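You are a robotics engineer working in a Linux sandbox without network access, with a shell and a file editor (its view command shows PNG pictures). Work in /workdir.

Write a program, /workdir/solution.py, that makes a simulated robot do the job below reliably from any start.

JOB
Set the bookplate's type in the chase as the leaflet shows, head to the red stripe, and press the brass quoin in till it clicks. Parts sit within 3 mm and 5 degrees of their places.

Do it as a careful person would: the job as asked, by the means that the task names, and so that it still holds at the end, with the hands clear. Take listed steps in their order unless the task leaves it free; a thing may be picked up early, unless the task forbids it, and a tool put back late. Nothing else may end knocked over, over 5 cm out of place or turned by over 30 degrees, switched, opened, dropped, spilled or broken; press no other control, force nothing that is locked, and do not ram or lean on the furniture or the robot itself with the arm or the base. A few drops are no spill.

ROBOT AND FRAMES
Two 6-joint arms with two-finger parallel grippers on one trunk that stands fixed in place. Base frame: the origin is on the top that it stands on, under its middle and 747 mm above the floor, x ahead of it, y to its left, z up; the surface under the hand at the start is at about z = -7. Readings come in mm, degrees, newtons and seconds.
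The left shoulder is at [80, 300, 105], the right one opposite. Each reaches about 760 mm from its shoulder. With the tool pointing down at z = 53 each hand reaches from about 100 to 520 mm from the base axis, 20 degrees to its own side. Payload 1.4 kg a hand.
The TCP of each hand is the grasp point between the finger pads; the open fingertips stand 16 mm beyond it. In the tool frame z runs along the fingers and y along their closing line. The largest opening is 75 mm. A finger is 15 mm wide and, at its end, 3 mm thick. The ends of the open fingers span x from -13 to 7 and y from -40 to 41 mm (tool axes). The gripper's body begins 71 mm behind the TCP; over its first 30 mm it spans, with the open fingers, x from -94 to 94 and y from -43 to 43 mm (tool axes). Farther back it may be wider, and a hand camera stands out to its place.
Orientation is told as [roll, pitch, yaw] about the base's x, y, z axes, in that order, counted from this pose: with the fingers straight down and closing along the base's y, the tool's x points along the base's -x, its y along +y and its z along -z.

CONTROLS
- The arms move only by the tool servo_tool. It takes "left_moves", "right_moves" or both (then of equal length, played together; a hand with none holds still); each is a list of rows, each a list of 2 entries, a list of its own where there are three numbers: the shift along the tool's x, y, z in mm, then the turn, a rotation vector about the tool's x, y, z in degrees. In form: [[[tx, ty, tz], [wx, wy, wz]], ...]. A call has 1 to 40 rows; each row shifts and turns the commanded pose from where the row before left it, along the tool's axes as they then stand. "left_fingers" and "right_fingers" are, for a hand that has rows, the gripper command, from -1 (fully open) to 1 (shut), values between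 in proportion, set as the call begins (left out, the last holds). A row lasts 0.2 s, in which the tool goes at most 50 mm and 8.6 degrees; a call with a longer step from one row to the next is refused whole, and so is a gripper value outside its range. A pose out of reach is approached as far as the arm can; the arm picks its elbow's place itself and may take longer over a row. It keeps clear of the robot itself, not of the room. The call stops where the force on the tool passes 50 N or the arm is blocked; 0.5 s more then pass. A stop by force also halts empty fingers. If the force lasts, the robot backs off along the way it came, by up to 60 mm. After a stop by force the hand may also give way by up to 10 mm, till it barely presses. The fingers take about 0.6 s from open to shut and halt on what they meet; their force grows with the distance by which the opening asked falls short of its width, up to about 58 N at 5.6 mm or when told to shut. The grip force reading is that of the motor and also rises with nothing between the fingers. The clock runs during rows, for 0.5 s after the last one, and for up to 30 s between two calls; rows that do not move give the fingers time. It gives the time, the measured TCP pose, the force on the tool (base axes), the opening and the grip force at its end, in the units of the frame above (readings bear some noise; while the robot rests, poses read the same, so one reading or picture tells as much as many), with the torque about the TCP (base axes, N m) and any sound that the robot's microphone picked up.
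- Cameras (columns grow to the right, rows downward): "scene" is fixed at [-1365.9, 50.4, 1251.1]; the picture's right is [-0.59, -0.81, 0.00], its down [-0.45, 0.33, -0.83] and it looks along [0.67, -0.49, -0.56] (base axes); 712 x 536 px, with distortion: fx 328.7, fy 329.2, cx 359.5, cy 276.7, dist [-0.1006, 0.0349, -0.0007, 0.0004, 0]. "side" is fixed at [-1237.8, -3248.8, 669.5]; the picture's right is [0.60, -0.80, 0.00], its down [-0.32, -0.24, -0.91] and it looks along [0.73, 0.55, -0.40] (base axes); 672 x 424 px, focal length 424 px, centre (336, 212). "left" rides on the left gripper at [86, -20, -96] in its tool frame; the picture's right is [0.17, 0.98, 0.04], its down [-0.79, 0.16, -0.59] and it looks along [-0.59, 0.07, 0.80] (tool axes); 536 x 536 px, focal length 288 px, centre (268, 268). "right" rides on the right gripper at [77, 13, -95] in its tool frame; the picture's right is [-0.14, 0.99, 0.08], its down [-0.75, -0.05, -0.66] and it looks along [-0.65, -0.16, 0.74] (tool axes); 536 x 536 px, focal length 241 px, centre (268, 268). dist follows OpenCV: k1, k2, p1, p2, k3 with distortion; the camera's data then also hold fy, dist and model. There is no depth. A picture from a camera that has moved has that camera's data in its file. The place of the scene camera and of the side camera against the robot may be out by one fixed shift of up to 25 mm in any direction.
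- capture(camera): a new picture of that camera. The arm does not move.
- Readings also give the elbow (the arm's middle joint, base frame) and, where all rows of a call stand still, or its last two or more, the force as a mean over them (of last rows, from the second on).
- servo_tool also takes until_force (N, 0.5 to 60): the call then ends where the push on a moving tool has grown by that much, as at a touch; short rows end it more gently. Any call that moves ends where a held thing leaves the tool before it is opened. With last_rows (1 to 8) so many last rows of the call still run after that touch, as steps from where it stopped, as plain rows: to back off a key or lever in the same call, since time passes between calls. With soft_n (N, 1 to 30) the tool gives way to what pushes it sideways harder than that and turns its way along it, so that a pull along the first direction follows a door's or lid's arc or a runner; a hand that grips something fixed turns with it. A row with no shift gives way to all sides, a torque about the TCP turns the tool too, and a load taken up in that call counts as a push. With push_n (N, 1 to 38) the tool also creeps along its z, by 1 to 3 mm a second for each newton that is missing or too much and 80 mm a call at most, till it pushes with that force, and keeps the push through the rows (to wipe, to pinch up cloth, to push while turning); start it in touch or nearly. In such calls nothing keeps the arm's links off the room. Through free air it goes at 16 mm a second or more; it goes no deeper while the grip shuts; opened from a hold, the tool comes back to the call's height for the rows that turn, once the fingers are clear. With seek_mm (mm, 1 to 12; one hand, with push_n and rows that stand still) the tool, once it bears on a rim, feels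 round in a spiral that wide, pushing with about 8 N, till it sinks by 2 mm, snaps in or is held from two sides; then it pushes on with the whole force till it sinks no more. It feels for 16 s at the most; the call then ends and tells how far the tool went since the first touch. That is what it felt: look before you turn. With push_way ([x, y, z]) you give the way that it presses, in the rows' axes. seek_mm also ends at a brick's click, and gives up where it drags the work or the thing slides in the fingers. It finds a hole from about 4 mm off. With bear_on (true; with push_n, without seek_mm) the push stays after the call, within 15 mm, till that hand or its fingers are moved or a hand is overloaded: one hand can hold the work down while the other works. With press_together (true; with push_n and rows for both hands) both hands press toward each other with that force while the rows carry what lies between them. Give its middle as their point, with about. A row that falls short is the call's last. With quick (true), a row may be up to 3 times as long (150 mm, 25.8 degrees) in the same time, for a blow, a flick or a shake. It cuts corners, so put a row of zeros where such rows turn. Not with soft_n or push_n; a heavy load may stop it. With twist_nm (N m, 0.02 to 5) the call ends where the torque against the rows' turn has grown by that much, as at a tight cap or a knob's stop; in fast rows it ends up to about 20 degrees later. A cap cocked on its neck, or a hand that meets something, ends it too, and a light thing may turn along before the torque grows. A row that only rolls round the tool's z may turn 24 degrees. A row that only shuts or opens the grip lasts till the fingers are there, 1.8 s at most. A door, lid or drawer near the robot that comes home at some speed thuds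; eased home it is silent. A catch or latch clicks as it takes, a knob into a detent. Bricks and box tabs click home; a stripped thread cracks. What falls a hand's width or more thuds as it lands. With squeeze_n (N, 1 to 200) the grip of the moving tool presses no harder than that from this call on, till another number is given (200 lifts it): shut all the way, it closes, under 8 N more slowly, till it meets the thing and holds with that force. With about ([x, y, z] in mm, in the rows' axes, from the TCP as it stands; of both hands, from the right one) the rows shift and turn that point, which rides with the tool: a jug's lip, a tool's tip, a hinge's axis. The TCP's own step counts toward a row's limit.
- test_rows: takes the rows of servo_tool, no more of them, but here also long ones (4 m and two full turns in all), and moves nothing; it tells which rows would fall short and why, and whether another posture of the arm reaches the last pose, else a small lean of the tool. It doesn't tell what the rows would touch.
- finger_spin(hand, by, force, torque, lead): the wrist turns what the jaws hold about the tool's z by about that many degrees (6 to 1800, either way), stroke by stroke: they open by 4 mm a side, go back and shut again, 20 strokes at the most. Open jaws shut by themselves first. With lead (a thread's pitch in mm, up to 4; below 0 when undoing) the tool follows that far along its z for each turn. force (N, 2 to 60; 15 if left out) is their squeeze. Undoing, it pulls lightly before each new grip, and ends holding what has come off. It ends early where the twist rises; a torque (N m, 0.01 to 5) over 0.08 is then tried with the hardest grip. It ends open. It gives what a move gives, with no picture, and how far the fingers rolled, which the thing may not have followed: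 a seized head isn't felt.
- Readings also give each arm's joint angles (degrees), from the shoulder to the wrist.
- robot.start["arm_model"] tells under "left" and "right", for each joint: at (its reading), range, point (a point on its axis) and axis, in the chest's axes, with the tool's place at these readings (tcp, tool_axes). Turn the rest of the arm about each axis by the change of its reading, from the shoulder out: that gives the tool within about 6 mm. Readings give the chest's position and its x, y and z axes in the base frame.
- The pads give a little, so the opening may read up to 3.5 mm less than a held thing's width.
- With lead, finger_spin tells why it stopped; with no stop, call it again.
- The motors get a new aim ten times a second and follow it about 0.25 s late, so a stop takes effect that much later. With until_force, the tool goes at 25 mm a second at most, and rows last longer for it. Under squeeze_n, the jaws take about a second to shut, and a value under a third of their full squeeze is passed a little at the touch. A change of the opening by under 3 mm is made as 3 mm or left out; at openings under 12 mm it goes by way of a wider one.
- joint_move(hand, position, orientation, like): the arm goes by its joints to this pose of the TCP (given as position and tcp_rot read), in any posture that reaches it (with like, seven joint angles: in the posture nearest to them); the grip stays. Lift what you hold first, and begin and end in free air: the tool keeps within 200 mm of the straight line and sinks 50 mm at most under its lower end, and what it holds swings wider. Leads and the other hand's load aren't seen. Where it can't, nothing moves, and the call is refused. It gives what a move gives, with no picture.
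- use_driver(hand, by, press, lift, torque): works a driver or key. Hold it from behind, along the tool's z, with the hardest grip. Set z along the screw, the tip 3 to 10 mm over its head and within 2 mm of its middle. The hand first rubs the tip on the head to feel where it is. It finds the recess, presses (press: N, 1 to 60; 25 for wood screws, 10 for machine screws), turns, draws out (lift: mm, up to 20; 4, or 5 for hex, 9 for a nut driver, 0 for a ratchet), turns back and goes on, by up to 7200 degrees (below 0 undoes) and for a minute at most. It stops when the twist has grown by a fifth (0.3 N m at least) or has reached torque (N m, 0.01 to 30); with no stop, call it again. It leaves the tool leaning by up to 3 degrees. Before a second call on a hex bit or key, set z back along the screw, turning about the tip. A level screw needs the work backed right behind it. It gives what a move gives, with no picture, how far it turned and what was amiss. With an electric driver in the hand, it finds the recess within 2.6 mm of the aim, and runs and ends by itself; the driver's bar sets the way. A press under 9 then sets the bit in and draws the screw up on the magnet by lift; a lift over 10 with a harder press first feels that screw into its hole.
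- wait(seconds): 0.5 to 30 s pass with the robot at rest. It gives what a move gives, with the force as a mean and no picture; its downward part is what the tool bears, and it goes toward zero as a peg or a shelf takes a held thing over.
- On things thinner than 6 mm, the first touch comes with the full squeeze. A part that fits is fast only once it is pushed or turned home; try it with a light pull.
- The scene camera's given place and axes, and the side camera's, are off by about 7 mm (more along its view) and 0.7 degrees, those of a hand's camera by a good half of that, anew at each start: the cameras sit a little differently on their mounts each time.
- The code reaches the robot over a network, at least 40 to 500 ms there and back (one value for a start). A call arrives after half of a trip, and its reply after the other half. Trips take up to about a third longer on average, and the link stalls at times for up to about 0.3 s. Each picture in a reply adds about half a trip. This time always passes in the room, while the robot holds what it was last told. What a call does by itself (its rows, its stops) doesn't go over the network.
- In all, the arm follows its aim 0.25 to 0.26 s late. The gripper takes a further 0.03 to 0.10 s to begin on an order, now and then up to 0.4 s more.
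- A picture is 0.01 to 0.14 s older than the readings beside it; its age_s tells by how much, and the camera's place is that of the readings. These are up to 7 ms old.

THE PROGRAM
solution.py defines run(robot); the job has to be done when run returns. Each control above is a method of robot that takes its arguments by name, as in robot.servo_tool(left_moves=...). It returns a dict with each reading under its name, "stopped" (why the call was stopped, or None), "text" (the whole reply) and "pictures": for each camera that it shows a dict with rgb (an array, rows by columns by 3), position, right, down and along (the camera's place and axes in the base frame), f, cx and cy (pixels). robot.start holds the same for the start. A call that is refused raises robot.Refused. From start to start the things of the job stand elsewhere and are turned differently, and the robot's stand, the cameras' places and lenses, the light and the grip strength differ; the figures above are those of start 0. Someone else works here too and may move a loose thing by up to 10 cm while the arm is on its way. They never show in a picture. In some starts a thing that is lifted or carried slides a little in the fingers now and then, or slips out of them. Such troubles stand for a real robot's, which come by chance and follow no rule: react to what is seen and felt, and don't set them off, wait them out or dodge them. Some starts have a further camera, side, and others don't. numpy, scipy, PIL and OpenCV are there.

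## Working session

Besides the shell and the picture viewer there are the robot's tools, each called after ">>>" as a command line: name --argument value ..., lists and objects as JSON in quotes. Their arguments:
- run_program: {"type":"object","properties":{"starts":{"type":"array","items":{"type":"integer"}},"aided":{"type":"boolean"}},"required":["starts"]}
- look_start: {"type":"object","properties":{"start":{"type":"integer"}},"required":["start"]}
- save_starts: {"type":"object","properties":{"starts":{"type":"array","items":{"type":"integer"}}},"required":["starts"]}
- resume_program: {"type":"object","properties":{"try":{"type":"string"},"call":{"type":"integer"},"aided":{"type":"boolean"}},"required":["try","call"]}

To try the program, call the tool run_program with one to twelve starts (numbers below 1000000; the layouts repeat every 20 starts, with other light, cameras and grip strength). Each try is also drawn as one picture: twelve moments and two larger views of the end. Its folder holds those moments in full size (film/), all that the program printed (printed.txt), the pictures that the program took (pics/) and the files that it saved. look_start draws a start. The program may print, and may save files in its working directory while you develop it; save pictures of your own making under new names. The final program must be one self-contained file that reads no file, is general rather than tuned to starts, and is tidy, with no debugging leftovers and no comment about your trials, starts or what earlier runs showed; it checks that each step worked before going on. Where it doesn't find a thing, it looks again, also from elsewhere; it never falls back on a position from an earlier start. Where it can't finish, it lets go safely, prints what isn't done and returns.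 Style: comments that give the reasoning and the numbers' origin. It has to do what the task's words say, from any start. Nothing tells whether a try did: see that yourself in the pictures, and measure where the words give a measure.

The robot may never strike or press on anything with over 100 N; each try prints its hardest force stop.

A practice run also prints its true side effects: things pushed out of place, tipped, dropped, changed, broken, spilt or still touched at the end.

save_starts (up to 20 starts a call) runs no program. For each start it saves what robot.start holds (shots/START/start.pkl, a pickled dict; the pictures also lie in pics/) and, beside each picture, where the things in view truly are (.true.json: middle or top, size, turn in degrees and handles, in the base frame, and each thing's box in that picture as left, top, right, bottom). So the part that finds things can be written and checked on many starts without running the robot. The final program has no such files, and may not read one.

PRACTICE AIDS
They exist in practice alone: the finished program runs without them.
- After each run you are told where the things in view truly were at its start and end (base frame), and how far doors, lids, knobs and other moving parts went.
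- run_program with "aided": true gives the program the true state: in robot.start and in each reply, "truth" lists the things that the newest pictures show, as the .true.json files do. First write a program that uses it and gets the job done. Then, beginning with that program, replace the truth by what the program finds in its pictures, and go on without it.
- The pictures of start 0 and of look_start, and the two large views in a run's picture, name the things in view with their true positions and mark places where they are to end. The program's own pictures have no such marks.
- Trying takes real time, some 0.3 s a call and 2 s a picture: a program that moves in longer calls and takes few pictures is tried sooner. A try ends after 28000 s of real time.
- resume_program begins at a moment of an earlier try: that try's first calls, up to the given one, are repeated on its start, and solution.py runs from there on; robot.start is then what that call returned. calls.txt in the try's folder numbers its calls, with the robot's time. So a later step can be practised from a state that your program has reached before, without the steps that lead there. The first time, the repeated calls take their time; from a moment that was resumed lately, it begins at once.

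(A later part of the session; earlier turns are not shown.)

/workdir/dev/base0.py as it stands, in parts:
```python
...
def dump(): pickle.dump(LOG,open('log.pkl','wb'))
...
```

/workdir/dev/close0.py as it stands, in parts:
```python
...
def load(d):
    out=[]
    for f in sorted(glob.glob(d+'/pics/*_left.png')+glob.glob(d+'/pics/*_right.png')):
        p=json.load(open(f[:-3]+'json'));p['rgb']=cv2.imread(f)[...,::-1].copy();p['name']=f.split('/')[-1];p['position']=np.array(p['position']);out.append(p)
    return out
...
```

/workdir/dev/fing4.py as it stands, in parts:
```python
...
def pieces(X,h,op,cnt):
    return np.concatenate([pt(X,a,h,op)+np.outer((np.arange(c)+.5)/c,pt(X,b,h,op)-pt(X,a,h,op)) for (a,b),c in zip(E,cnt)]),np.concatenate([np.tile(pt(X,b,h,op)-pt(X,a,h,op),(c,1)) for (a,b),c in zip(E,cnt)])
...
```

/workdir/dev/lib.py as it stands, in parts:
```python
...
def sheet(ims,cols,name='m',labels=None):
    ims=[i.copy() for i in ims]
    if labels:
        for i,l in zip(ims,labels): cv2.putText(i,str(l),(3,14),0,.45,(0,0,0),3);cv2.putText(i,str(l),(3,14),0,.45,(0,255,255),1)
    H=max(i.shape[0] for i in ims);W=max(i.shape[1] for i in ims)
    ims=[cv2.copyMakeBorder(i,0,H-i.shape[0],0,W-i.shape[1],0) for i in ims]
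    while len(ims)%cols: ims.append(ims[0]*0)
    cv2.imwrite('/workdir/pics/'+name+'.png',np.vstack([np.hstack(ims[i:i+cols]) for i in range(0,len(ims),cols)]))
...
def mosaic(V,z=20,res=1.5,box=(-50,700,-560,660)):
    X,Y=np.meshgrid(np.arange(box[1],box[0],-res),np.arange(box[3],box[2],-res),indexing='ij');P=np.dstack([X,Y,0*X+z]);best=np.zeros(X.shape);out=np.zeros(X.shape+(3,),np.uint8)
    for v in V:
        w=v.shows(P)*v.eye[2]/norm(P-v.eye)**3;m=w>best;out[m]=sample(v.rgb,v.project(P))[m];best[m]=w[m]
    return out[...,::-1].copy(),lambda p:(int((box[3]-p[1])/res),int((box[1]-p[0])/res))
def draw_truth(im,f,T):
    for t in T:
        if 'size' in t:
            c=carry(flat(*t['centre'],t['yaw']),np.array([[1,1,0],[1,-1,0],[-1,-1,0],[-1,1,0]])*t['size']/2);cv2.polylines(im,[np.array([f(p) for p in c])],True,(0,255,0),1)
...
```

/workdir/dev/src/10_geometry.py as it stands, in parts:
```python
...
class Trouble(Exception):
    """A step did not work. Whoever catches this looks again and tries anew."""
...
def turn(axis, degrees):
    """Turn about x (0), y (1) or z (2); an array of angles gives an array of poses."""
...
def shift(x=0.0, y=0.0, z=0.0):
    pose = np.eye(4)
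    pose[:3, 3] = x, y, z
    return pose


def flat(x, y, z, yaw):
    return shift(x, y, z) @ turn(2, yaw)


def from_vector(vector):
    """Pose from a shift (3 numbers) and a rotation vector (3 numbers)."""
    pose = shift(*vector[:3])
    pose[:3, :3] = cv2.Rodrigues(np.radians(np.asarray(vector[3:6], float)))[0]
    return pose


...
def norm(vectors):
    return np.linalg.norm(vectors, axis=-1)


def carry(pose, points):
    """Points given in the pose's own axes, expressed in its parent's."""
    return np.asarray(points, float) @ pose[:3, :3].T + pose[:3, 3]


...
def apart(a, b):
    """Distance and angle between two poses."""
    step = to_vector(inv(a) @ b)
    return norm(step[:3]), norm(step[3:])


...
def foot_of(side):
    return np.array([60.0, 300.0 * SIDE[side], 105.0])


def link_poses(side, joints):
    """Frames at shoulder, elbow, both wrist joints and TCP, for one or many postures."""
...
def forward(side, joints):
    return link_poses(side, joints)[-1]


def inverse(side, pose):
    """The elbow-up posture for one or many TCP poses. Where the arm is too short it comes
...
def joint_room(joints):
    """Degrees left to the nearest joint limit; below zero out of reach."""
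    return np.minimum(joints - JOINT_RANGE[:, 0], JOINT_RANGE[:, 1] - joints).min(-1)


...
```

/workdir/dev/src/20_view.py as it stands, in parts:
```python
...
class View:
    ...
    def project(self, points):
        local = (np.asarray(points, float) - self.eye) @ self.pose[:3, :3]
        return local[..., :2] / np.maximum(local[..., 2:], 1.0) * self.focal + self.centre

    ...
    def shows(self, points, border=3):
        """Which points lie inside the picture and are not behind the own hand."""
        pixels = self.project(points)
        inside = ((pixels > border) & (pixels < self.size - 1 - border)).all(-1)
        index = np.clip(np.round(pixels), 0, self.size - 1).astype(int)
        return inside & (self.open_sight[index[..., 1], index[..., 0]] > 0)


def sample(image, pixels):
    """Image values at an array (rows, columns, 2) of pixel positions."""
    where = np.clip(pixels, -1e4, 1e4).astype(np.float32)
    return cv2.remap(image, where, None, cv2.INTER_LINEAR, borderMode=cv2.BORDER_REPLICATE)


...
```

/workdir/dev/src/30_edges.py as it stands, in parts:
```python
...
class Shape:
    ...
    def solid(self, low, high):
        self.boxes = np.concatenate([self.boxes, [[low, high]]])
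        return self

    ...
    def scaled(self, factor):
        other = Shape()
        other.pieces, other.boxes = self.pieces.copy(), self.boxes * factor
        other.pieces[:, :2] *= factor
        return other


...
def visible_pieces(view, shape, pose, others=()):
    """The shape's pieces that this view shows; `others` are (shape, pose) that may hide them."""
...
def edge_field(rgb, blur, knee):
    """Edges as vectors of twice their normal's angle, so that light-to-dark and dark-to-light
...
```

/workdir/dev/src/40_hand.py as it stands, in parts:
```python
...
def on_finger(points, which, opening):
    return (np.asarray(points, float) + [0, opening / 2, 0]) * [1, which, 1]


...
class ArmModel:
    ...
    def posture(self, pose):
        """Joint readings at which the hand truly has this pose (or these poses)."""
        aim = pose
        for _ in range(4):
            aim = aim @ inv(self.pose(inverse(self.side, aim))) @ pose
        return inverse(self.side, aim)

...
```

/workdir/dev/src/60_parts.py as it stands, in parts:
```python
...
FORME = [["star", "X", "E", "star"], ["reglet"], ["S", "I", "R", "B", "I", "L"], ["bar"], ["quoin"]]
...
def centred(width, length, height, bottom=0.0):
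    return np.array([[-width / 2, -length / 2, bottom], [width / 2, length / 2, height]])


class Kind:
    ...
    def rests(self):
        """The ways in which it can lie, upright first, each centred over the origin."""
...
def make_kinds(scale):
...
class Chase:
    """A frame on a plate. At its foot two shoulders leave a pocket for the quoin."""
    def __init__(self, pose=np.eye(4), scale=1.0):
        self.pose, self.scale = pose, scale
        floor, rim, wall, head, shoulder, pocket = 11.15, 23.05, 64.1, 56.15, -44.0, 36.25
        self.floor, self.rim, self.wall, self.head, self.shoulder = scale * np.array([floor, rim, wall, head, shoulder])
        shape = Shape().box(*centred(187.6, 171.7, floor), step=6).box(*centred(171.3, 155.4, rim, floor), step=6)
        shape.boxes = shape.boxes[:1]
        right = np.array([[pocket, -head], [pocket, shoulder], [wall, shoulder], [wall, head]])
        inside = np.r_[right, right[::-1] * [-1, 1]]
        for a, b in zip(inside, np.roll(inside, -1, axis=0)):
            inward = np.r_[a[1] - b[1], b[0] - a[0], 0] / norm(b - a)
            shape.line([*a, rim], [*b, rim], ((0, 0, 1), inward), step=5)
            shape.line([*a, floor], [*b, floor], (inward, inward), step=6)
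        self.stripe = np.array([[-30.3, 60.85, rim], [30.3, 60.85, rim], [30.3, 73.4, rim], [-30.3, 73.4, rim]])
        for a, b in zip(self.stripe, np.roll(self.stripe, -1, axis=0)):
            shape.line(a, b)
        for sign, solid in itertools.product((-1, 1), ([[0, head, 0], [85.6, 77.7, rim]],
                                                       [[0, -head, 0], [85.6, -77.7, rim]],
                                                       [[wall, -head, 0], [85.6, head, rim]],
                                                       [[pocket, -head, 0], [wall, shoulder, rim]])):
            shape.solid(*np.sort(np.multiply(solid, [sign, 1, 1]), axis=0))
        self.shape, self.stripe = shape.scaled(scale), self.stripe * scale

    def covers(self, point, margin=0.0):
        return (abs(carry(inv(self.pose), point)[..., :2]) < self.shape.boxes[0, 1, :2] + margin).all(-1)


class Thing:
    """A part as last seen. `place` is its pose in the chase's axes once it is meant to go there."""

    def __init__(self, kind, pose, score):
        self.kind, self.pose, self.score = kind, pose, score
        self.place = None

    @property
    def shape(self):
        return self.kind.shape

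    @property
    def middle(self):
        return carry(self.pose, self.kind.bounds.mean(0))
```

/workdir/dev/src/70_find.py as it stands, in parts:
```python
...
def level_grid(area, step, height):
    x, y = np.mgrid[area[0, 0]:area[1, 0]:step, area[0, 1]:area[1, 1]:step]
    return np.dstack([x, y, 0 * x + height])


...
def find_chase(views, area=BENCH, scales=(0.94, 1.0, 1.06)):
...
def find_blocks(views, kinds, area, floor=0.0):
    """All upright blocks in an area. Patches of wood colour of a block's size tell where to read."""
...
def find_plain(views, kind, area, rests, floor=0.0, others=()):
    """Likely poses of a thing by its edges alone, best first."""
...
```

View /workdir/start0/pics/000_left.png

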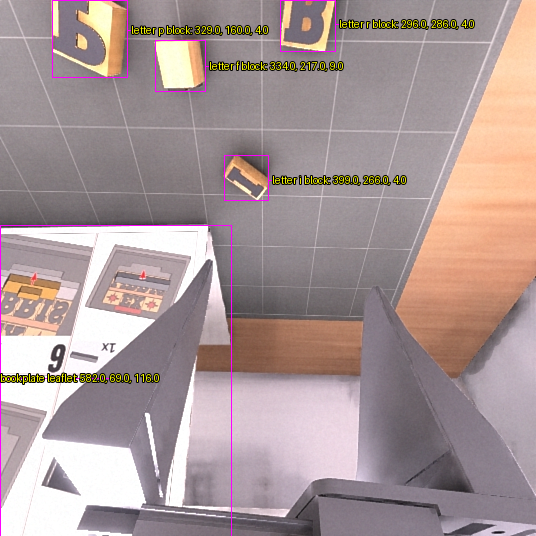

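```bash
cd /workdir/dev && cat > src/80_room.py <<'EOF'
# ======================================================================================
# Where there is room. The leaflet, bottles and books are not modelled: the air counts as
# free along every line of sight that reached the bare bench, and as doubtful elsewhere.
# ======================================================================================

def look_up(table, points, origin, step):
    """The cells of a 2-D or 3-D table in which the points lie."""
    index = ((points[..., :table.ndim] - origin) / step + 0.5).astype(int)
    return table[tuple(np.moveaxis(np.clip(index, 0, np.array(table.shape) - 1), -1, 0))]


class Room:
    ORIGIN, STEP, CELLS = np.array([-200.0, -720.0, 0.0]), 10.0, (106, 152, 42)
    TALLEST = 290.0  # the leaflet

    def __init__(self):
        self.spots = np.indices(self.CELLS[:2] + (1,)).transpose(1, 2, 3, 0)[:, :, 0] * self.STEP + self.ORIGIN
        self.ceiling = np.full(self.CELLS[:2], self.TALLEST)  # nothing here stands higher than this
        self.distance = None

    def carve(self, view, grid):
        """Take in what one view shows of the bare bench."""
        # The mat is bare where its ruling shows: a quarter cell counts if both its ruled sides do.
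        ruling = np.zeros(view.rgb.shape[:2], np.uint8)
        cv2.polylines(ruling, list(np.int32(view.pieces.round())), False, 1, 3)
        halves = np.floor(carry(inv(grid), self.spots)[..., :2] / GRID_PITCH * 2)
        node, sign = np.ceil(halves / 2), 1 - 2 * (halves % 2)
        bare = np.ones(self.ceiling.shape, bool)
        for way in np.eye(2):
            sides = [np.dstack([(node + sign * way * share) * GRID_PITCH, 0 * bare]) for share in (0.1, 0.2, 0.3, 0.4, 0.5)]
            bare &= sum(sample(ruling, view.project(carry(grid, points))) for points in sides) >= 4
        # Beside the mat the bench is plain wood or a green mat; what stands there is white or grey.
        tone = sample(cv2.blur(hue(view.rgb), (3, 3)), view.project(self.spots)) - view.tint
        bare |= ndimage.binary_opening((abs(tone[..., 0]) > 0.12) & (tone[..., 1] > 0.03), np.ones((5, 5)))
        bare &= view.shows(self.spots)
        for height in np.arange(0, 0.7 * view.eye[2], self.STEP):
            ground = view.eye + (self.spots - view.eye) / (1 - height / view.eye[2])
            seen = look_up(np.pad(bare, 1), ground, self.ORIGIN[:2] - self.STEP, self.STEP)
            self.ceiling[seen] = np.minimum(self.ceiling[seen], height)
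        self.distance = None

    def clearance(self, points):
        """Distance to doubtful air; below zero inside it. What is no higher than the parts, or
        narrower than a bottle, is left out: that is only their shadows."""
        if self.distance is None:
            ceiling = ndimage.grey_opening(self.ceiling, (3, 3))[..., None]
            doubtful = (np.arange(self.CELLS[2]) * self.STEP < ceiling) & (ceiling > 55)
            self.distance = self.STEP * (ndimage.distance_transform_edt(~doubtful) - ndimage.distance_transform_edt(doubtful))
        return look_up(self.distance, points, self.ORIGIN, self.STEP)


EOF
cat > t9.py <<'EOF'
from lib import *
D=pickle.load(open('surv.pkl','rb'));IM=[];L=[]
for s,(arms,S,T) in D.items():
    if len(sys.argv)>1 and str(s) not in sys.argv: continue
    V=[v for W in S for v in W if v.on_grid];R=Room();t=time.time()
    for v in V: R.carve(v,arms[0].grid)
    t1=time.time();R.clearance(np.zeros((1,3)));print(s,t1-t,time.time()-t1)
    box=(-150,800,-660,760);res=2.8;im,f=mosaic(V,0,res,box)
    X,Y=np.meshgrid(np.arange(box[1],box[0],-res),np.arange(box[3],box[2],-res),indexing='ij')
    c=look_up(ndimage.grey_opening(R.ceiling,(3,3)),np.dstack([X,Y]),R.ORIGIN[:2],10);a=((c>55)*(.15+c/290*.4))[...,None]
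    im=np.uint8(im*(1-a)+a*np.array([255,0,255]));draw_truth(im,f,T);IM.append(im);L.append(s)
sheet(IM,3,labels=L)
EOF
rm -f ../pics/m.png; python3 t9.py
```

```text
101 0.34127283096313477 0.09770035743713379
102 0.26998090744018555 0.07792949676513672
103 0.2712984085083008 0.07329201698303223
104 0.2788364887237549 0.07206535339355469
106 0.2656221389770508 0.07393765449523926
110 0.2587733268737793 0.06806635856628418
112 0.26836633682250977 0.06956052780151367
115 0.26191258430480957 0.0747532844543457
116 0.23557186126708984 0.0724039077758789
117 0.24230504035949707 0.06425285339355469
```

View /workdir/pics/m.png

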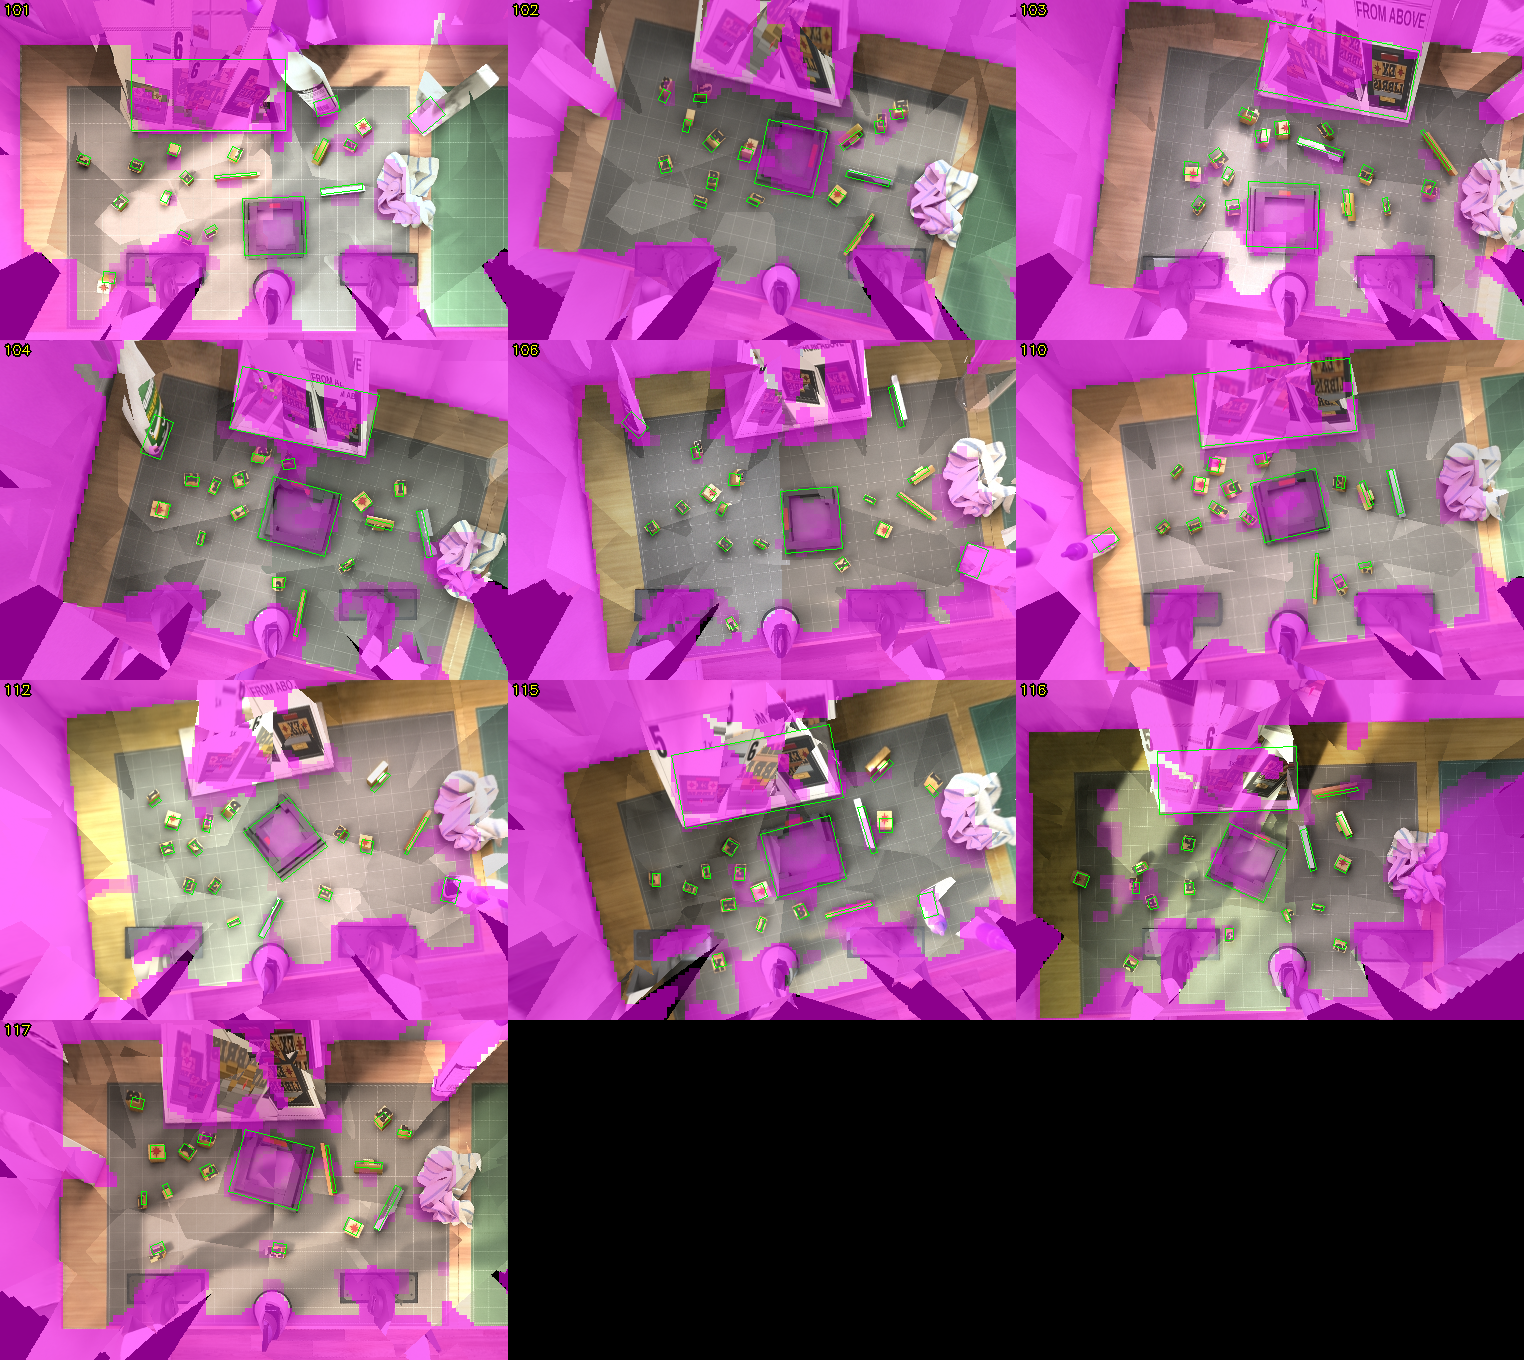

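```bash
cd /workdir/dev && cat > src/80_room.py <<'EOF'
# ======================================================================================
# Where there is room. The leaflet, bottles and books are not modelled: the air counts as
# free over every line of sight that reached the mat's ruling, and as doubtful elsewhere.
# ======================================================================================

ROOM = np.array([[-200.0, -720.0], [860.0, 800.0]])


def cells_of(points, table, step):
    """Index into a 2-D or 3-D table over the room."""
    index = ((points[..., :table.ndim] - np.r_[ROOM[0], 0][:table.ndim]) / step + 0.5).astype(int)
    return tuple(np.moveaxis(np.clip(index, 0, np.array(table.shape) - 1), -1, 0))


class Room:
    STEP, TALLEST = 10.0, 290.0  # the tallest thing is the leaflet

    def __init__(self, grid):
        self.grid = grid
        self.spots = level_grid(ROOM, self.STEP, 0.0)
        self.ceiling = np.full(self.spots.shape[:2], self.TALLEST)  # nothing here stands higher than this
        self.doubt = None

    def carve(self, view):
        """Take in a view. A stretch of ruling counts if another one meets it at a crossing."""
        ruling = np.zeros(view.rgb.shape[:2], np.uint8)
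        cv2.polylines(ruling, list(np.int32(view.pieces.round())), False, 1, 3)
        crossings = np.array(list(itertools.product(range(-20, 21), repeat=2)))
        arms = np.array([[1, 0], [0, 1], [-1, 0], [0, -1]])[:, None] * np.linspace(0.1, 0.5, 5)[:, None]
        ground = (crossings[:, None, None] + arms) * GRID_PITCH @ self.grid[:3, :2].T + self.grid[:3, 3]
        seen = sample(ruling, view.project(ground).reshape(-1, 5, 2)).reshape(-1, 4, 5) * view.shows(ground)
        seen = seen.sum(2) >= 4
        ground = ground[seen & (np.roll(seen, 1, 1) | np.roll(seen, -1, 1))]
        for height in np.arange(0, 0.7 * view.eye[2], 4.0):
            cells = cells_of(ground + (view.eye - ground) * height / view.eye[2], self.ceiling, self.STEP)
            self.ceiling[cells] = np.minimum(self.ceiling[cells], height)

    def settle(self, chase):
        """Work out the doubt, 0 to 1, for each cell of air, with a soft rim of about 20 mm."""
        self.ceiling[chase.covers(self.spots, 5)] = 0
        # What is as low as the parts, or narrower than a bottle, is only their shadow.
        ceiling = ndimage.grey_opening(self.ceiling, (3, 3))[..., None]
        # Beyond the mat there is no ruling to go by, and most of that bench is empty.
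        on_grid = carry(inv(self.grid), self.spots)[..., :2]
        low, high = np.percentile(on_grid[self.ceiling == 0], [0.3, 99.7], axis=0)
        weight = np.where(((on_grid > low) & (on_grid < high)).all(2, keepdims=True), 1.0, 0.2)
        doubt = weight * (np.arange(0, 400, self.STEP) < ceiling) * (ceiling > 55)
        self.doubt = ndimage.gaussian_filter(np.float32(doubt), 1.2)


EOF
cat > t9.py <<'EOF'
from lib import *
D=pickle.load(open('surv.pkl','rb'));IM=[];L=[]
for s,(arms,S,T) in D.items():
    if len(sys.argv)>1 and str(s) not in sys.argv: continue
    V=[v for W in S for v in W if v.on_grid];R=Room(arms[0].grid);t=time.time()
    for v in V: R.carve(v)
    c=[x for x in T if 'chase' in x['name']][0]
    t1=time.time();R.settle(Chase(flat(*c['centre'][:2],0,c['yaw'])));print(s,round(t1-t,2),round(time.time()-t1,2))
    box=(-150,800,-660,760);res=2.8;im,f=mosaic(V,0,res,box)
    X,Y=np.meshgrid(np.arange(box[1],box[0],-res),np.arange(box[3],box[2],-res),indexing='ij')
    c=R.doubt[cells_of(np.dstack([X,Y,0*X+90]),R.doubt,10)];a=c[...,None]*.6
    im=np.uint8(im*(1-a)+a*np.array([255,0,255]));im[(c>.08)!=ndimage.binary_erosion(c>.08)]=255,255,0;draw_truth(im,f,T);IM.append(im);L.append(s)
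sheet(IM,3,labels=L)
EOF
rm -f ../pics/m.png; python3 t9.py
```

```text
101 0.11 0.02
102 0.1 0.01
103 0.09 0.01
104 0.09 0.01
106 0.1 0.01
110 0.09 0.01
112 0.09 0.01
115 0.09 0.01
116 0.08 0.01
117 0.09 0.01
```

View /workdir/pics/m.png

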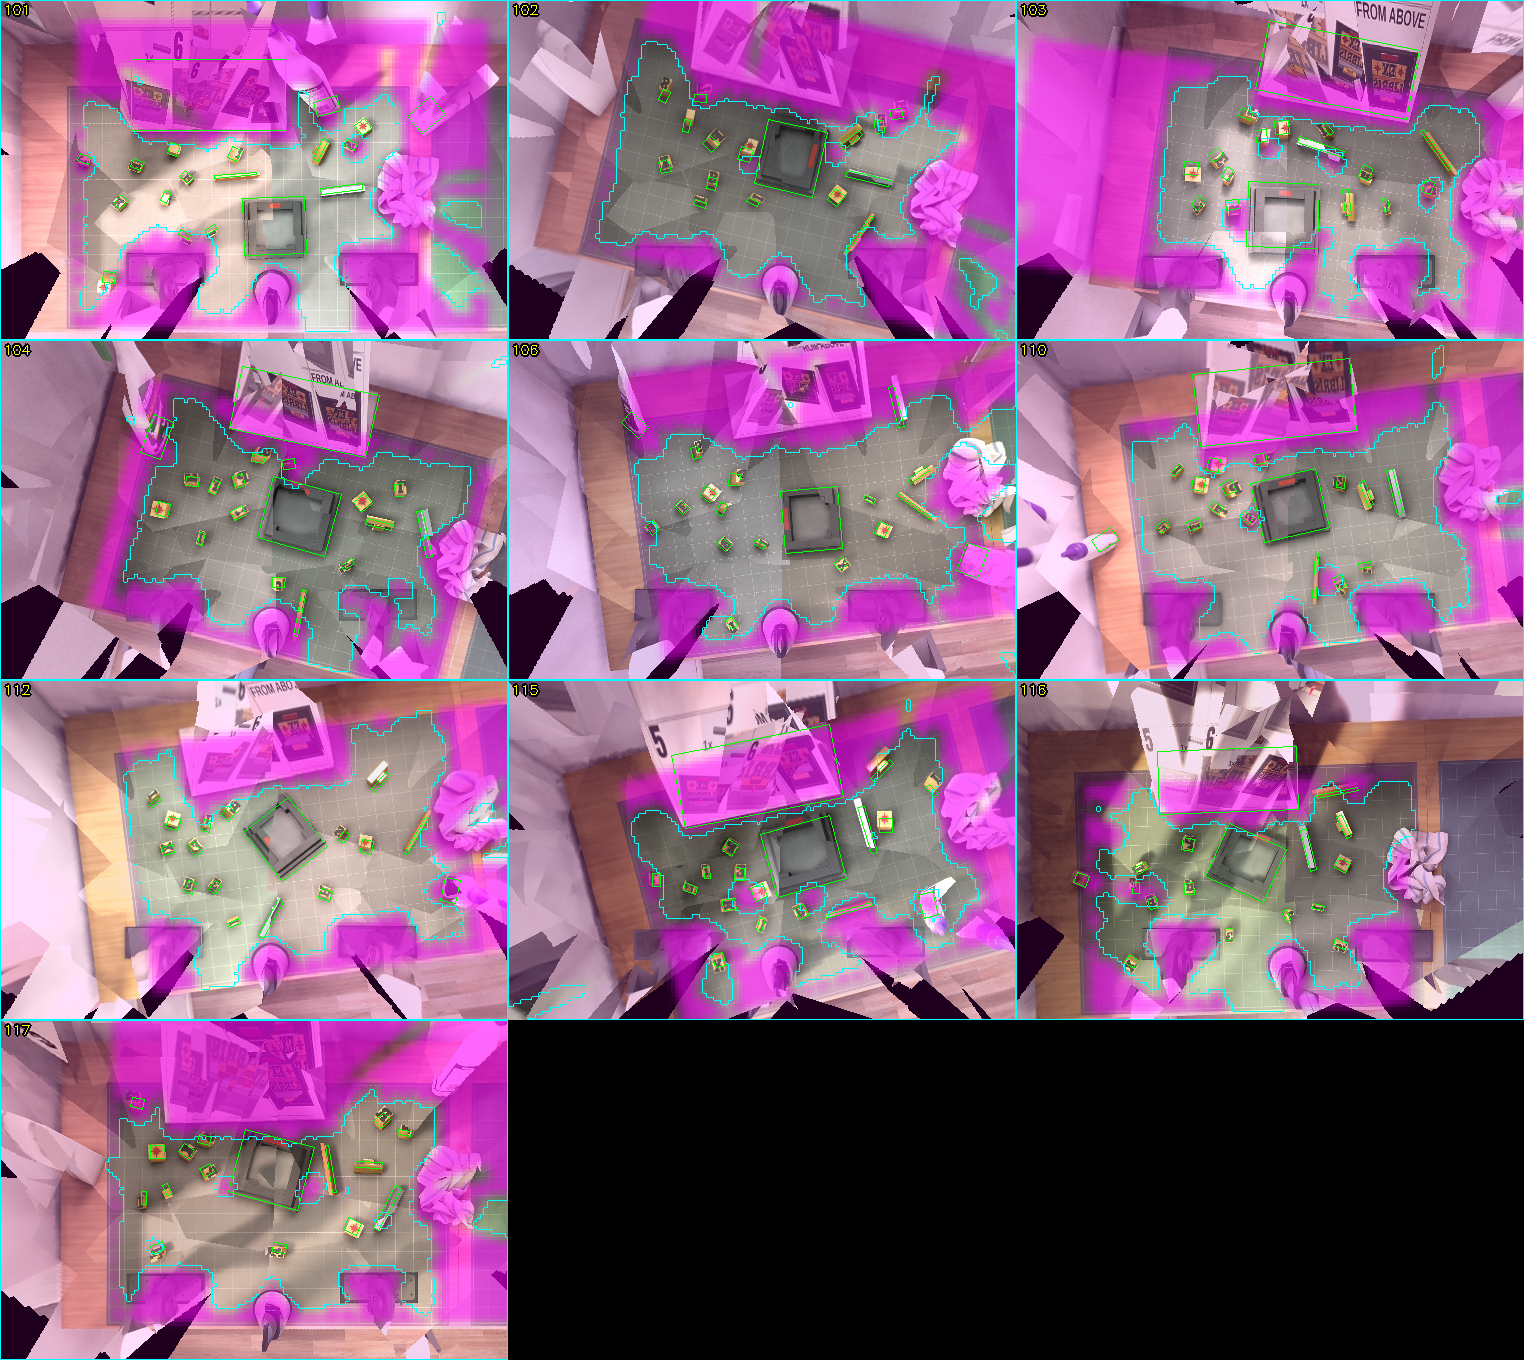

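```bash
cd /workdir/dev && python3 - <<'EOF'
import re
p='src/80_room.py';s=open(p).read()
a=s.index('    def settle(')
s=s[:a]+'''    def settle(self, chase, things):
        """Work out the doubt, 0 to 1, for each cell of air, with a soft rim of about 20 mm."""
        self.ceiling[chase.covers(self.spots, 8)] = 0
        for thing in things:
            self.ceiling[thing.distance_to(self.spots) < 14] = 0
        # What is as low as the parts, or narrower than a bottle, is only their shadow.
        ceiling = ndimage.grey_opening(self.ceiling, (3, 3))
        patches = ndimage.label(ceiling <= 55)[0]
        self.open_mat = patches == np.bincount(patches[patches > 0]).argmax()
        # Beyond the mat there is no ruling to go by, and most of that bench is empty.
        on_grid = carry(inv(self.grid), self.spots)[..., :2]
        on_mat = ((on_grid >= on_grid[self.open_mat].min(0)) & (on_grid <= on_grid[self.open_mat].max(0))).all(2)
        weight = np.where(on_mat, 1.0, 0.25) * (patches == 0)
        doubt = weight[..., None] * (np.arange(0, 400, self.STEP) < ceiling[..., None])
        self.doubt = ndimage.gaussian_filter(np.float32(doubt), 1.2)


'''
open(p,'w').write(s)
p='src/60_parts.py';s=open(p).read()
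a=s.index('class Thing:')
s=s[:a]+'''class Thing:
    """A part as last seen, and how well the picture matched it."""

    def __init__(self, kind, pose, score):
        self.kind, self.pose, self.score = kind, pose, score

    @property
    def shape(self):
        return self.kind.shape

    @property
    def middle(self):
        return carry(self.pose, self.kind.bounds.mean(0))

    @property
    def corners(self):
        return carry(self.pose, corners(*self.kind.bounds))

    def distance_to(self, points):
        local = carry(inv(self.pose), points)
        return norm(local - np.clip(local, *self.kind.bounds))


'''
s=s.replace('''        self.shape, self.stripe = shape.scaled(scale), self.stripe * scale
''','''        self.shape, self.stripe = shape.scaled(scale), self.stripe * scale
        self.pocket = pocket * scale
''')
open(p,'w').write(s)
p='src/30_edges.py';s=open(p).read()
s+='''def search_edges(view, shape, guess, spans, others=()):
    """Of the poses round a guess, the one whose edges match the view best. `spans` tells how far
    to go each way: shifts (in steps of 1 mm) and turns (of 1.5 mm at the shape's ends), in its own axes."""
    pieces = visible_pieces(view, shape, guess, others)
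    if len(pieces) < 6:
        return guess
    steps = np.repeat([1.0, np.degrees(1.5 / abs(shape.pieces[:, 0]).max())], 3)
    ticks = [np.arange(-n, n + 1) * step for n, step in zip(np.ceil(spans / steps), steps)]
    shifts = np.array(list(itertools.product(*ticks[:3]))) @ guess[:3, :3].T
    field, best = edge_field(view.rgb, 1.0, 0.04), (-np.inf, guess)
    for turns in itertools.product(*ticks[3:]):
        pose = guess @ from_vector((0, 0, 0) + turns)
        points = carry(pose, pieces[:, 0])
        along = view.project(points + pieces[:, 1] @ pose[:3, :3].T) - view.project(points)
        twice = 2 * np.arctan2(along[:, 0], -along[:, 1])
        match = (sample(field, view.project(points + shifts[:, None])) * np.c_[np.cos(twice), np.sin(twice)]).sum((1, 2))
        if match.max() > best[0]:
            best = (match.max(), shift(*shifts[match.argmax()]) @ pose)
    return best[1]


'''
open(p,'w').write(s)
EOF
cat > src/85_plan.py <<'EOF'
# ======================================================================================
# Choosing grips and ways
# ======================================================================================

HOVER = 50.0  # a carried part's underside is this high: over the filled chase, which is 37 at most
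PAD = np.array([1.0, 0.0, TIP])  # midway between the fingers' ends


def hand_points(opening):
    """Points on the hand's skin: those of the fingers, and those of body, camera and wrist motor."""
    slices = ((16, -5, 1.5), (10, -8.5, 2.5), (3, -12.5, 3.7), (-5, -17.5, 5), (-15, -25, 7.5), (-32, -37, 15))
    finger = [(x, y, z) for z, far_edge, back in slices for x in np.linspace(far_edge, 7.5, 4) for y in (-1, back)]
    hip = list(itertools.product((-58, -25, 8), [23], [-54]))
    bulk = [*on_finger(hip, 1, opening), *on_finger(hip, -1, opening), (-80, 0, -62),
            *itertools.product((-94, -60, -25, 9), (-46, 0, 46), (-70, -100)),
            *itertools.product((50, 78, 106), (-40, 0, 40), (-84, -125)),
            *itertools.product((-76, -12), (-28, 28), (-140, -190))]
    return np.r_[on_finger(finger, 1, opening), on_finger(finger, -1, opening)], np.array(bulk, float)


class Grip:
    """A way to hold a part: the tool's pose in the part's axes, and the width between the fingers."""

    def __init__(self, point, beyond, axis, flip, tilt, width, for_setting=False):
        across = [turn(2, 90), turn(2, 0), turn(0, 90)][axis]
        self.pose = shift(*point) @ across @ TOOL_DOWN @ turn(2, flip) @ turn(1, tilt) @ shift(*[0, 0, beyond] - PAD)
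        self.width, self.for_setting = width, for_setting


@functools.cache
def grips_for(kind):
    """In the chase a part is held by its head and foot faces, high up, where the fingers need
    least room beside it. Only to be shifted or turned on the mat, it is held round its middle."""
    low, high = kind.handle
    depth = {"bar": 8.0, "quoin": high[2] - low[2] - 3}.get(kind.name, 9.5)
    tilts = (-8, 0, 8) if kind.name == "quoin" else range(-24, 25, 8)
    grips = [Grip([0, 0, high[2] - depth], 0, 1, flip, tilt, high[1] - low[1], for_setting=True)
             for flip in (0, 180) for tilt in tilts]
    for axis, flip, tilt in itertools.product(range(3), (0, 180), np.arange(-180, 180, 7.5)):
        low, high = kind.bounds if axis == 2 else kind.handle
        by_tab = kind.name == "quoin" and axis < 2
        if high[axis] - low[axis] < 60 and not (by_tab and abs(tilt) > 55):
            grips.append(Grip((low + high) / 2 + [0, 0, by_tab], 1 if by_tab else 3, axis, flip, tilt, high[axis] - low[axis]))
    return grips


class Planner:
    """Prices hand poses among the things as they now lie. A price of 1 is about one more grip."""

    STEP = 2.0
    SPARE = 16.0  # the fingers come down this much wider than the part

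    def __init__(self, arms, room, chase, things):
        self.arms, self.room, self.chase, self.things = arms, room, chase, things
        solids = [(thing.corners, 3) for thing in things]
        solids += [(carry(chase.pose, corners(*box)), 3) for box in chase.shape.boxes]
        # The robot's own mast with its foot, and each arm's plate and column, as the pictures show them.
        solids += [([[0, 0, 30]], 62), ([[0, 0, 900]], 48)]
        for arm in arms:
            foot = (foot_of(arm.side) + arm.model.values[:3]) * [1, 1, 0]
            solids += [(foot + corners(*centred(86, 216, 22)), 3), ([foot + [0, 0, 150]], 60)]
        self.heights = {}
        for arm, other in zip(arms, arms[::-1]):
            parked = carry(other.model.pose(PARKED), hand_points(FULL_OPENING)[1])
            self.heights[arm] = self.height_map(solids + [(np.r_[parked, [foot_of(other.side)]], 20)])

    def height_map(self, solids):
        table = np.zeros(level_grid(ROOM, self.STEP, 0).shape[:2], np.float32)
        for points, margin in sorted(solids, key=lambda solid: np.max(solid[0], axis=0)[2]):
            points = np.array(points, float)
            hull = cv2.convexHull(np.int32((points[:, 1::-1] - ROOM[0, ::-1]) / self.STEP * 16))
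            cv2.fillConvexPoly(table, hull, points[:, 2].max(), shift=4)
            cv2.polylines(table, [hull], True, points[:, 2].max(), round(2 * margin / self.STEP) - 1, shift=4)
        return table

    def skin(self, arm, poses, joints, opening):
        """For each pose, the hand's least height over what is known, and the doubt that it and the forearm are in."""
        fingers, bulk = hand_points(opening)
        points = np.r_[fingers, bulk] @ poses[:, :3, :3].transpose(0, 2, 1) + poses[:, None, :3, 3]
        gaps = points[..., 2] - self.heights[arm][cells_of(points, self.heights[arm], self.STEP)]
        _, elbow, pitch, _, _ = (frame[:, None, :3, 3] for frame in link_poses(arm.side, joints))
        forearm = pitch + (elbow - pitch) * np.linspace(-0.12, 0.5, 6)[:, None] - [0, 0, 35]
        swept = np.concatenate([points[:, len(fingers):], points[:, :len(fingers):8], forearm], 1)
        doubt = self.room.doubt[cells_of(swept, self.room.doubt, Room.STEP)].sum(1)
        return gaps[:, :len(fingers)].min(1), gaps[:, len(fingers):].min(1), doubt

    def price(self, arm, poses, opening, in_chase=False):
        """The price of working at each of these poses, coming from above; infinite where it cannot be done."""
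        shape, poses = poses.shape[:-2], poses.reshape(-1, 4, 4)
        prices = np.full(len(poses), np.inf)
        index = np.nonzero((poses[:, 2, 2] < -0.55) & (abs(poses[:, 2, 1]) < 0.3))[0]
        joints = arm.model.posture(poses[index])
        room = np.minimum(joint_room(joints), joint_room(inverse(arm.side, shift(z=HOVER) @ forward(arm.side, joints))))
        index, joints, room = index[room > 4], joints[room > 4], room[room > 4]
        finger_gap, bulk_gap, doubt = self.skin(arm, poses[index], joints, opening)
        lean = np.degrees(np.arccos(np.minimum(-poses[index, 2, 2], 1)))
        price = 0.5 * doubt + (lean / (30 if in_chase else 50)) ** 2 + (5 / room) ** 2 + np.exp(-np.maximum(bulk_gap, 0) / 8)
        prices[index] = np.where((in_chase | (finger_gap > 2)) & (bulk_gap > 4), price, np.inf)
        return prices.reshape(shape)

    def grip_prices(self, poses, grips, lean=np.eye(4), in_chase=False):
        """Prices by pose of the part, arm and grip. The tool is turned by `lean` about the fingers' ends."""
        widths = np.array([grip.width for grip in grips])
        tools = np.array(poses)[:, None] @ np.array([grip.pose @ shift(*PAD) @ lean @ shift(*-PAD) for grip in grips])
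        prices = np.zeros((len(poses), len(self.arms), len(grips)))
        for (i, arm), width in itertools.product(enumerate(self.arms), set(widths)):
            prices[:, i, widths == width] = self.price(arm, tools[:, widths == width], width + self.SPARE, in_chase)
        return prices

    def free_spots(self, kind):
        """Places on the open mat, well apart, with room for this part and the fingers; the roomiest first."""
        heights = np.maximum(*self.heights.values())
        free = self.room.open_mat & (heights[cells_of(self.room.spots, heights, self.STEP)] == 0)
        space, spots = ndimage.distance_transform_edt(free) * Room.STEP, []
        while space.max() > max(kind.size[0] / 2 + 12, 38) and len(spots) < 16:
            spots.append(self.room.spots[np.unravel_index(space.argmax(), space.shape)])
            space[norm(self.room.spots - spots[-1]) < 85] = 0
        return spots

    def next_step(self, thing, goals, shunned):
        """The first step of the cheapest way to get a part to one of the goal poses. Gives the arm, the
        grip, the tool's pose for taking it, the pose to bring it to, and whether that is a goal.
        `shunned` are tool poses that have failed."""
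        kind, grips = thing.kind, grips_for(thing.kind)
        # A far part can be taken with the tool rolled a little; it then rights itself between the fingers.
        rolls = turn(0, [0.0, -12.0, 12.0])
        takes = np.array([self.grip_prices([thing.pose], grips, roll)[0] + extra for roll, extra in zip(rolls, (0, 2, 2))])
        for pose, (g, grip) in itertools.product(shunned, enumerate(grips)):
            takes[..., g] += 1.5 * np.exp(-norm(np.divide(apart(pose, thing.pose @ grip.pose), 25)) ** 2)
        ends = self.grip_prices(goals, grips, in_chase=True) + [0 if grip.for_setting else np.inf for grip in grips]
        poses = list(goals)
        if (takes.min(0) + ends).min() > 1.2:
            # It may be better to put it down on the way, turned or stood up, and to take it anew.
            upright = thing.pose[2, 2] > 0.9
            stops = [flat(*spot, yaw) @ rest for rest in kind.rests()[:1 if upright else 5]
                     for spot in self.free_spots(kind) for yaw in range(0, 360, 30)]
            retakes = puts = self.grip_prices(stops, grips)
            if not upright:  # let go within 15 degrees of standing, it settles by itself
                puts = np.min([puts] + [self.grip_prices(stops, grips, turn(1, lean)) + 0.5 for lean in (-15, 15)], axis=0)
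            onward = ends.min(0)
            for _ in range(3):
                via = puts + 1 + (retakes + onward).min((1, 2), keepdims=True)
                onward = np.minimum(ends.min(0), via.min(0))
            poses, ends = poses + stops, np.r_[ends, via]
        totals = takes.min(0) + ends
        if totals.min() == np.inf:
            raise Trouble(f"no way was found to take the {kind.name}")
        p, a, g = np.unravel_index(totals.argmin(), totals.shape)
        self.total = totals.min()
        hold = grips[g].pose @ shift(*PAD) @ rolls[takes[:, a, g].argmin()] @ shift(*-PAD)
        return self.arms[a], hold, grips[g].width, poses[p], p < len(goals)

    def route(self, arm, goal, opening):
        """Postures from here to a goal posture, at an even height, round what is in the way."""
        def leg(a, b):
            joints = np.linspace(a, b, 2 + int(max(abs(b - a) / [6, 6, 6, 10, 10, 12])))
            poses = forward(arm.side, joints)
            poses[:, 2, 3] = np.maximum(poses[:, 2, 3], np.linspace(*poses[[0, -1], 2, 3], len(poses)))
            return inverse(arm.side, poses)[1:]

        def price(joints):
            finger_gap, bulk_gap, doubt = self.skin(arm, arm.model.pose(joints), joints, opening)
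            faults = (finger_gap < 8) | (bulk_gap < 8) | (joint_room(joints) < -0.5)
            return (0.05 + doubt + 30 * faults).sum()

        start = inverse(arm.side, arm.aim)
        ends = np.array([start, (start + goal) / 2, goal])
        height = np.clip(forward(arm.side, ends)[::2, 2, 3].max(), 0, 110)
        ways = [[start, goal]]
        for reach in (240, 340):
            level = inverse(arm.side, shift(*foot_of(arm.side)[:2] + [reach, 0], height) @ TOOL_DOWN)[1:5]
            stops = [np.r_[swing, level, spin] for swing in (*ends[:, 0], ends[1, 0] / 2) for spin in ends[:, 5]]
            ways += [[start, stop, goal] for stop in stops] + [[start, stops[0], stops[8], goal]]
        return min((np.concatenate([leg(a, b) for a, b in itertools.pairwise(way)]) for way in ways), key=price)


EOF
sed -i 's/^GRID_SUPPORT = 150.*/&\nPARKED = np.array([0.0, -25, 112, 85, 0, 0])  # drawn in, the hand high over its own foot/' src/50_arm.py
cat > t10.py <<'EOF'
from lib import *
D=pickle.load(open('surv.pkl','rb'));W={}
for s,(arms,S,T) in D.items():
    V=[v for X in S for v in X if v.on_grid];ch=find_chase(V);K=make_kinds(ch.scale)
    B=[b for b in find_blocks(V,[k for k in K.values() if k.ink],BENCH) if b.score>.72]
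    for n in('reglet','bar','quoin'): B.append([b for b in find_plain(V,K[n],BENCH,[K[n].rests()[n=='quoin']]) if not ch.covers(b.middle)][0])
    R=Room(arms[0].grid)
    for v in V:R.carve(v)
    for a in arms:a.first_view=None
    W[s]=(arms,R,ch,B)
pickle.dump(W,open('worlds.pkl','wb'))
EOF
python3 t10.py
cat > t11.py <<'EOF'
from lib import *
for s,(arms,R,ch,B) in pickle.load(open('worlds.pkl','rb')).items():
    if len(sys.argv)>1 and str(s) not in sys.argv: continue
    R.settle(ch,B);y=ch.head;out=[];t=time.time();left=list(B)
    for line in FORME:
        x=-ch.wall+1
        for n in line:
            b=[b for b in left if b.kind.name==n][0];left.remove(b);w,l=b.kind.size[:2]
            G=ch.pose@shift(0 if n=='quoin' else x+w/2,y-l/2,ch.floor);x+=w;G=[G]+([G@turn(2,180)] if n in('star','I','reglet','bar','quoin') else []);o=n+':'
            for k in range(5):
                P=Planner(arms,R,ch,[c for c in B if c is not b])
                try: arm,hold,wd,to,done=P.next_step(b,G,[])
                except Trouble: o+='FAIL';break
                if k==0:o+='%.1f'%P.total
                o+=' %s%d/%d'%(arm.side[0],np.degrees(np.arccos(min(1,-(b.pose@hold)[2,2]))),np.degrees(np.arccos(min(1,-(to@hold)[2,2]))));b.pose=to
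                if done:break
            out.append(o)
        y-=l
    print(s,round(time.time()-t),' | '.join(out))
print(forward('left',PARKED)[:3,3])
EOF
python3 t11.py
```

```text
101 4 star:1.7 r7/7 r0/0 | X:1.4 l7/7 l0/0 | E:0.4 l7/8 | star:9.1 l37/37 r0/0 | reglet:0.1 l0/0 | S:1.3 r7/7 l0/0 | I:2.1 l7/7 | R:1.1 l8/7 | B:0.4 l7/8 | I:5.1 l37/37 l0/0 | L:3.6 l37/37 l7/8 | bar:0.4 r8/7 | quoin:4.4 r37/52 r7/7
102 4 star:1.1 r16/15 | X:0.9 l16/15 | E:3.1 r30/29 r15/15 | star:0.5 l16/15 | reglet:4.3 r12/12 | S:2.7 l22/22 r15/15 | I:0.7 r16/15 | R:6.1 r37/37 l15/15 | B:0.5 l16/15 | I:1.4 l7/7 r7/7 | L:5.5 l19/19 l7/7 | bar:1.3 r8/7 | quoin:3.9 r37/52 l7/7
103 4 star:0.8 l8/8 | X:1.4 r7/7 r7/8 | E:0.1 l0/0 | star:2.2 l8/7 | reglet:2.3 r0/0 | S:2.2 l0/0 | I:1.1 r16/16 | R:1.5 r0/0 r7/8 | B:2.4 l8/7 r7/8 | I:2.9 r37/37 r0/0 | L:2.3 l30/29 r0/0 | bar:0.2 r7/8 | quoin:3.6 r37/52 r7/8
104 5 star:0.2 r7/8 | X:0.7 l16/15 | E:1.4 l8/7 r0/0 | star:1.2 l24/23 | reglet:4.7 r26/26 r7/8 | S:2.4 l24/23 | I:0.3 l7/7 | R:1.3 l16/15 | B:6.2 r26/26 | I:1.5 r0/0 r7/8 | L:0.1 r0/0 | bar:3.9 r22/22 r7/8 | quoin:4.3 r0/0 r37/52 r0/0
106 5 star:0.1 r0/0 | X:1.7 r15/14 r7/7 | E:1.4 l0/0 r0/0 | star:0.5 l8/7 | reglet:1.9 r0/0 | S:2.4 l30/29 l0/0 | I:0.1 r0/0 | R:2.7 l22/22 r7/7 | B:1.2 l16/15 | I:0.1 r0/0 | L:6.5 l26/26 r7/7 | bar:6.2 r37/37 r0/0 | quoin:6.5 r22/22 l37/52 r0/0
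110 4 star:2.9 l37/37 l0/0 | X:2.5 l30/29 l7/7 | E:1.4 r0/0 r7/8 | star:0.5 l16/15 | reglet:0.3 l8/7 | S:1.2 l0/0 l0/0 | I:0.2 l8/7 | R:5.6 l30/29 l0/0 | B:1.2 l0/0 l7/7 | I:1.8 r24/24 | L:1.2 l16/15 | bar:0.2 r7/8 | quoin:3.3 r37/52 l7/7
112 3 star:0.2 r8/7 | X:0.2 l0/0 | E:0.2 l0/0 | star:0.5 l0/0 | reglet:2.5 r23/23 | S:1.4 r7/7 r7/7 | I:0.8 l8/8 | R:0.9 l8/8 | B:0.8 l15/15 | I:0.9 l16/15 | L:2.2 l7/7 | bar:0.9 r16/15 | quoin:4.0 r37/52 r7/7
115 4 star:0.4 r8/8 | X:13.2 l15/14 l7/7 | E:0.6 l16/15 | star:1.2 r8/8 | reglet:6.2 r26/26 | S:1.8 l14/14 l7/7 | I:1.8 l15/15 | R:2.4 r14/14 r7/8 | B:1.7 r7/8 | I:5.0 r26/26 | L:3.4 l23/23 | bar:0.4 r7/8 | quoin:4.0 r37/52 r7/8
116 5 star:2.3 r0/0 l7/7 | X:9.0 l26/26 | E:3.4 l22/22 l7/7 | star:10.5 l8/8 | reglet:5.9 r19/19 | S:3.0 l0/0 | I:0.1 l0/0 | R:0.5 l8/8 | B:1.8 l7/8 | I:0.3 l0/0 | L:1.4 l0/0 | bar:0.5 r16/15 | quoin:3.5 r37/52 l0/0
117 6 star:2.2 l0/0 | X:3.4 l16/16 | E:1.5 r16/15 | star:1.0 r8/7 | reglet:1.5 r7/7 | S:3.8 l37/37 l7/8 | I:1.0 l16/16 | R:1.7 r16/15 | B:6.5 l37/37 l7/8 | I:0.9 r8/7 | L:3.9 l37/37 r15/15 | bar:0.8 r7/7 | quoin:4.1 r0/0 l37/52 l7/8
[199.82 300.   172.92]
```

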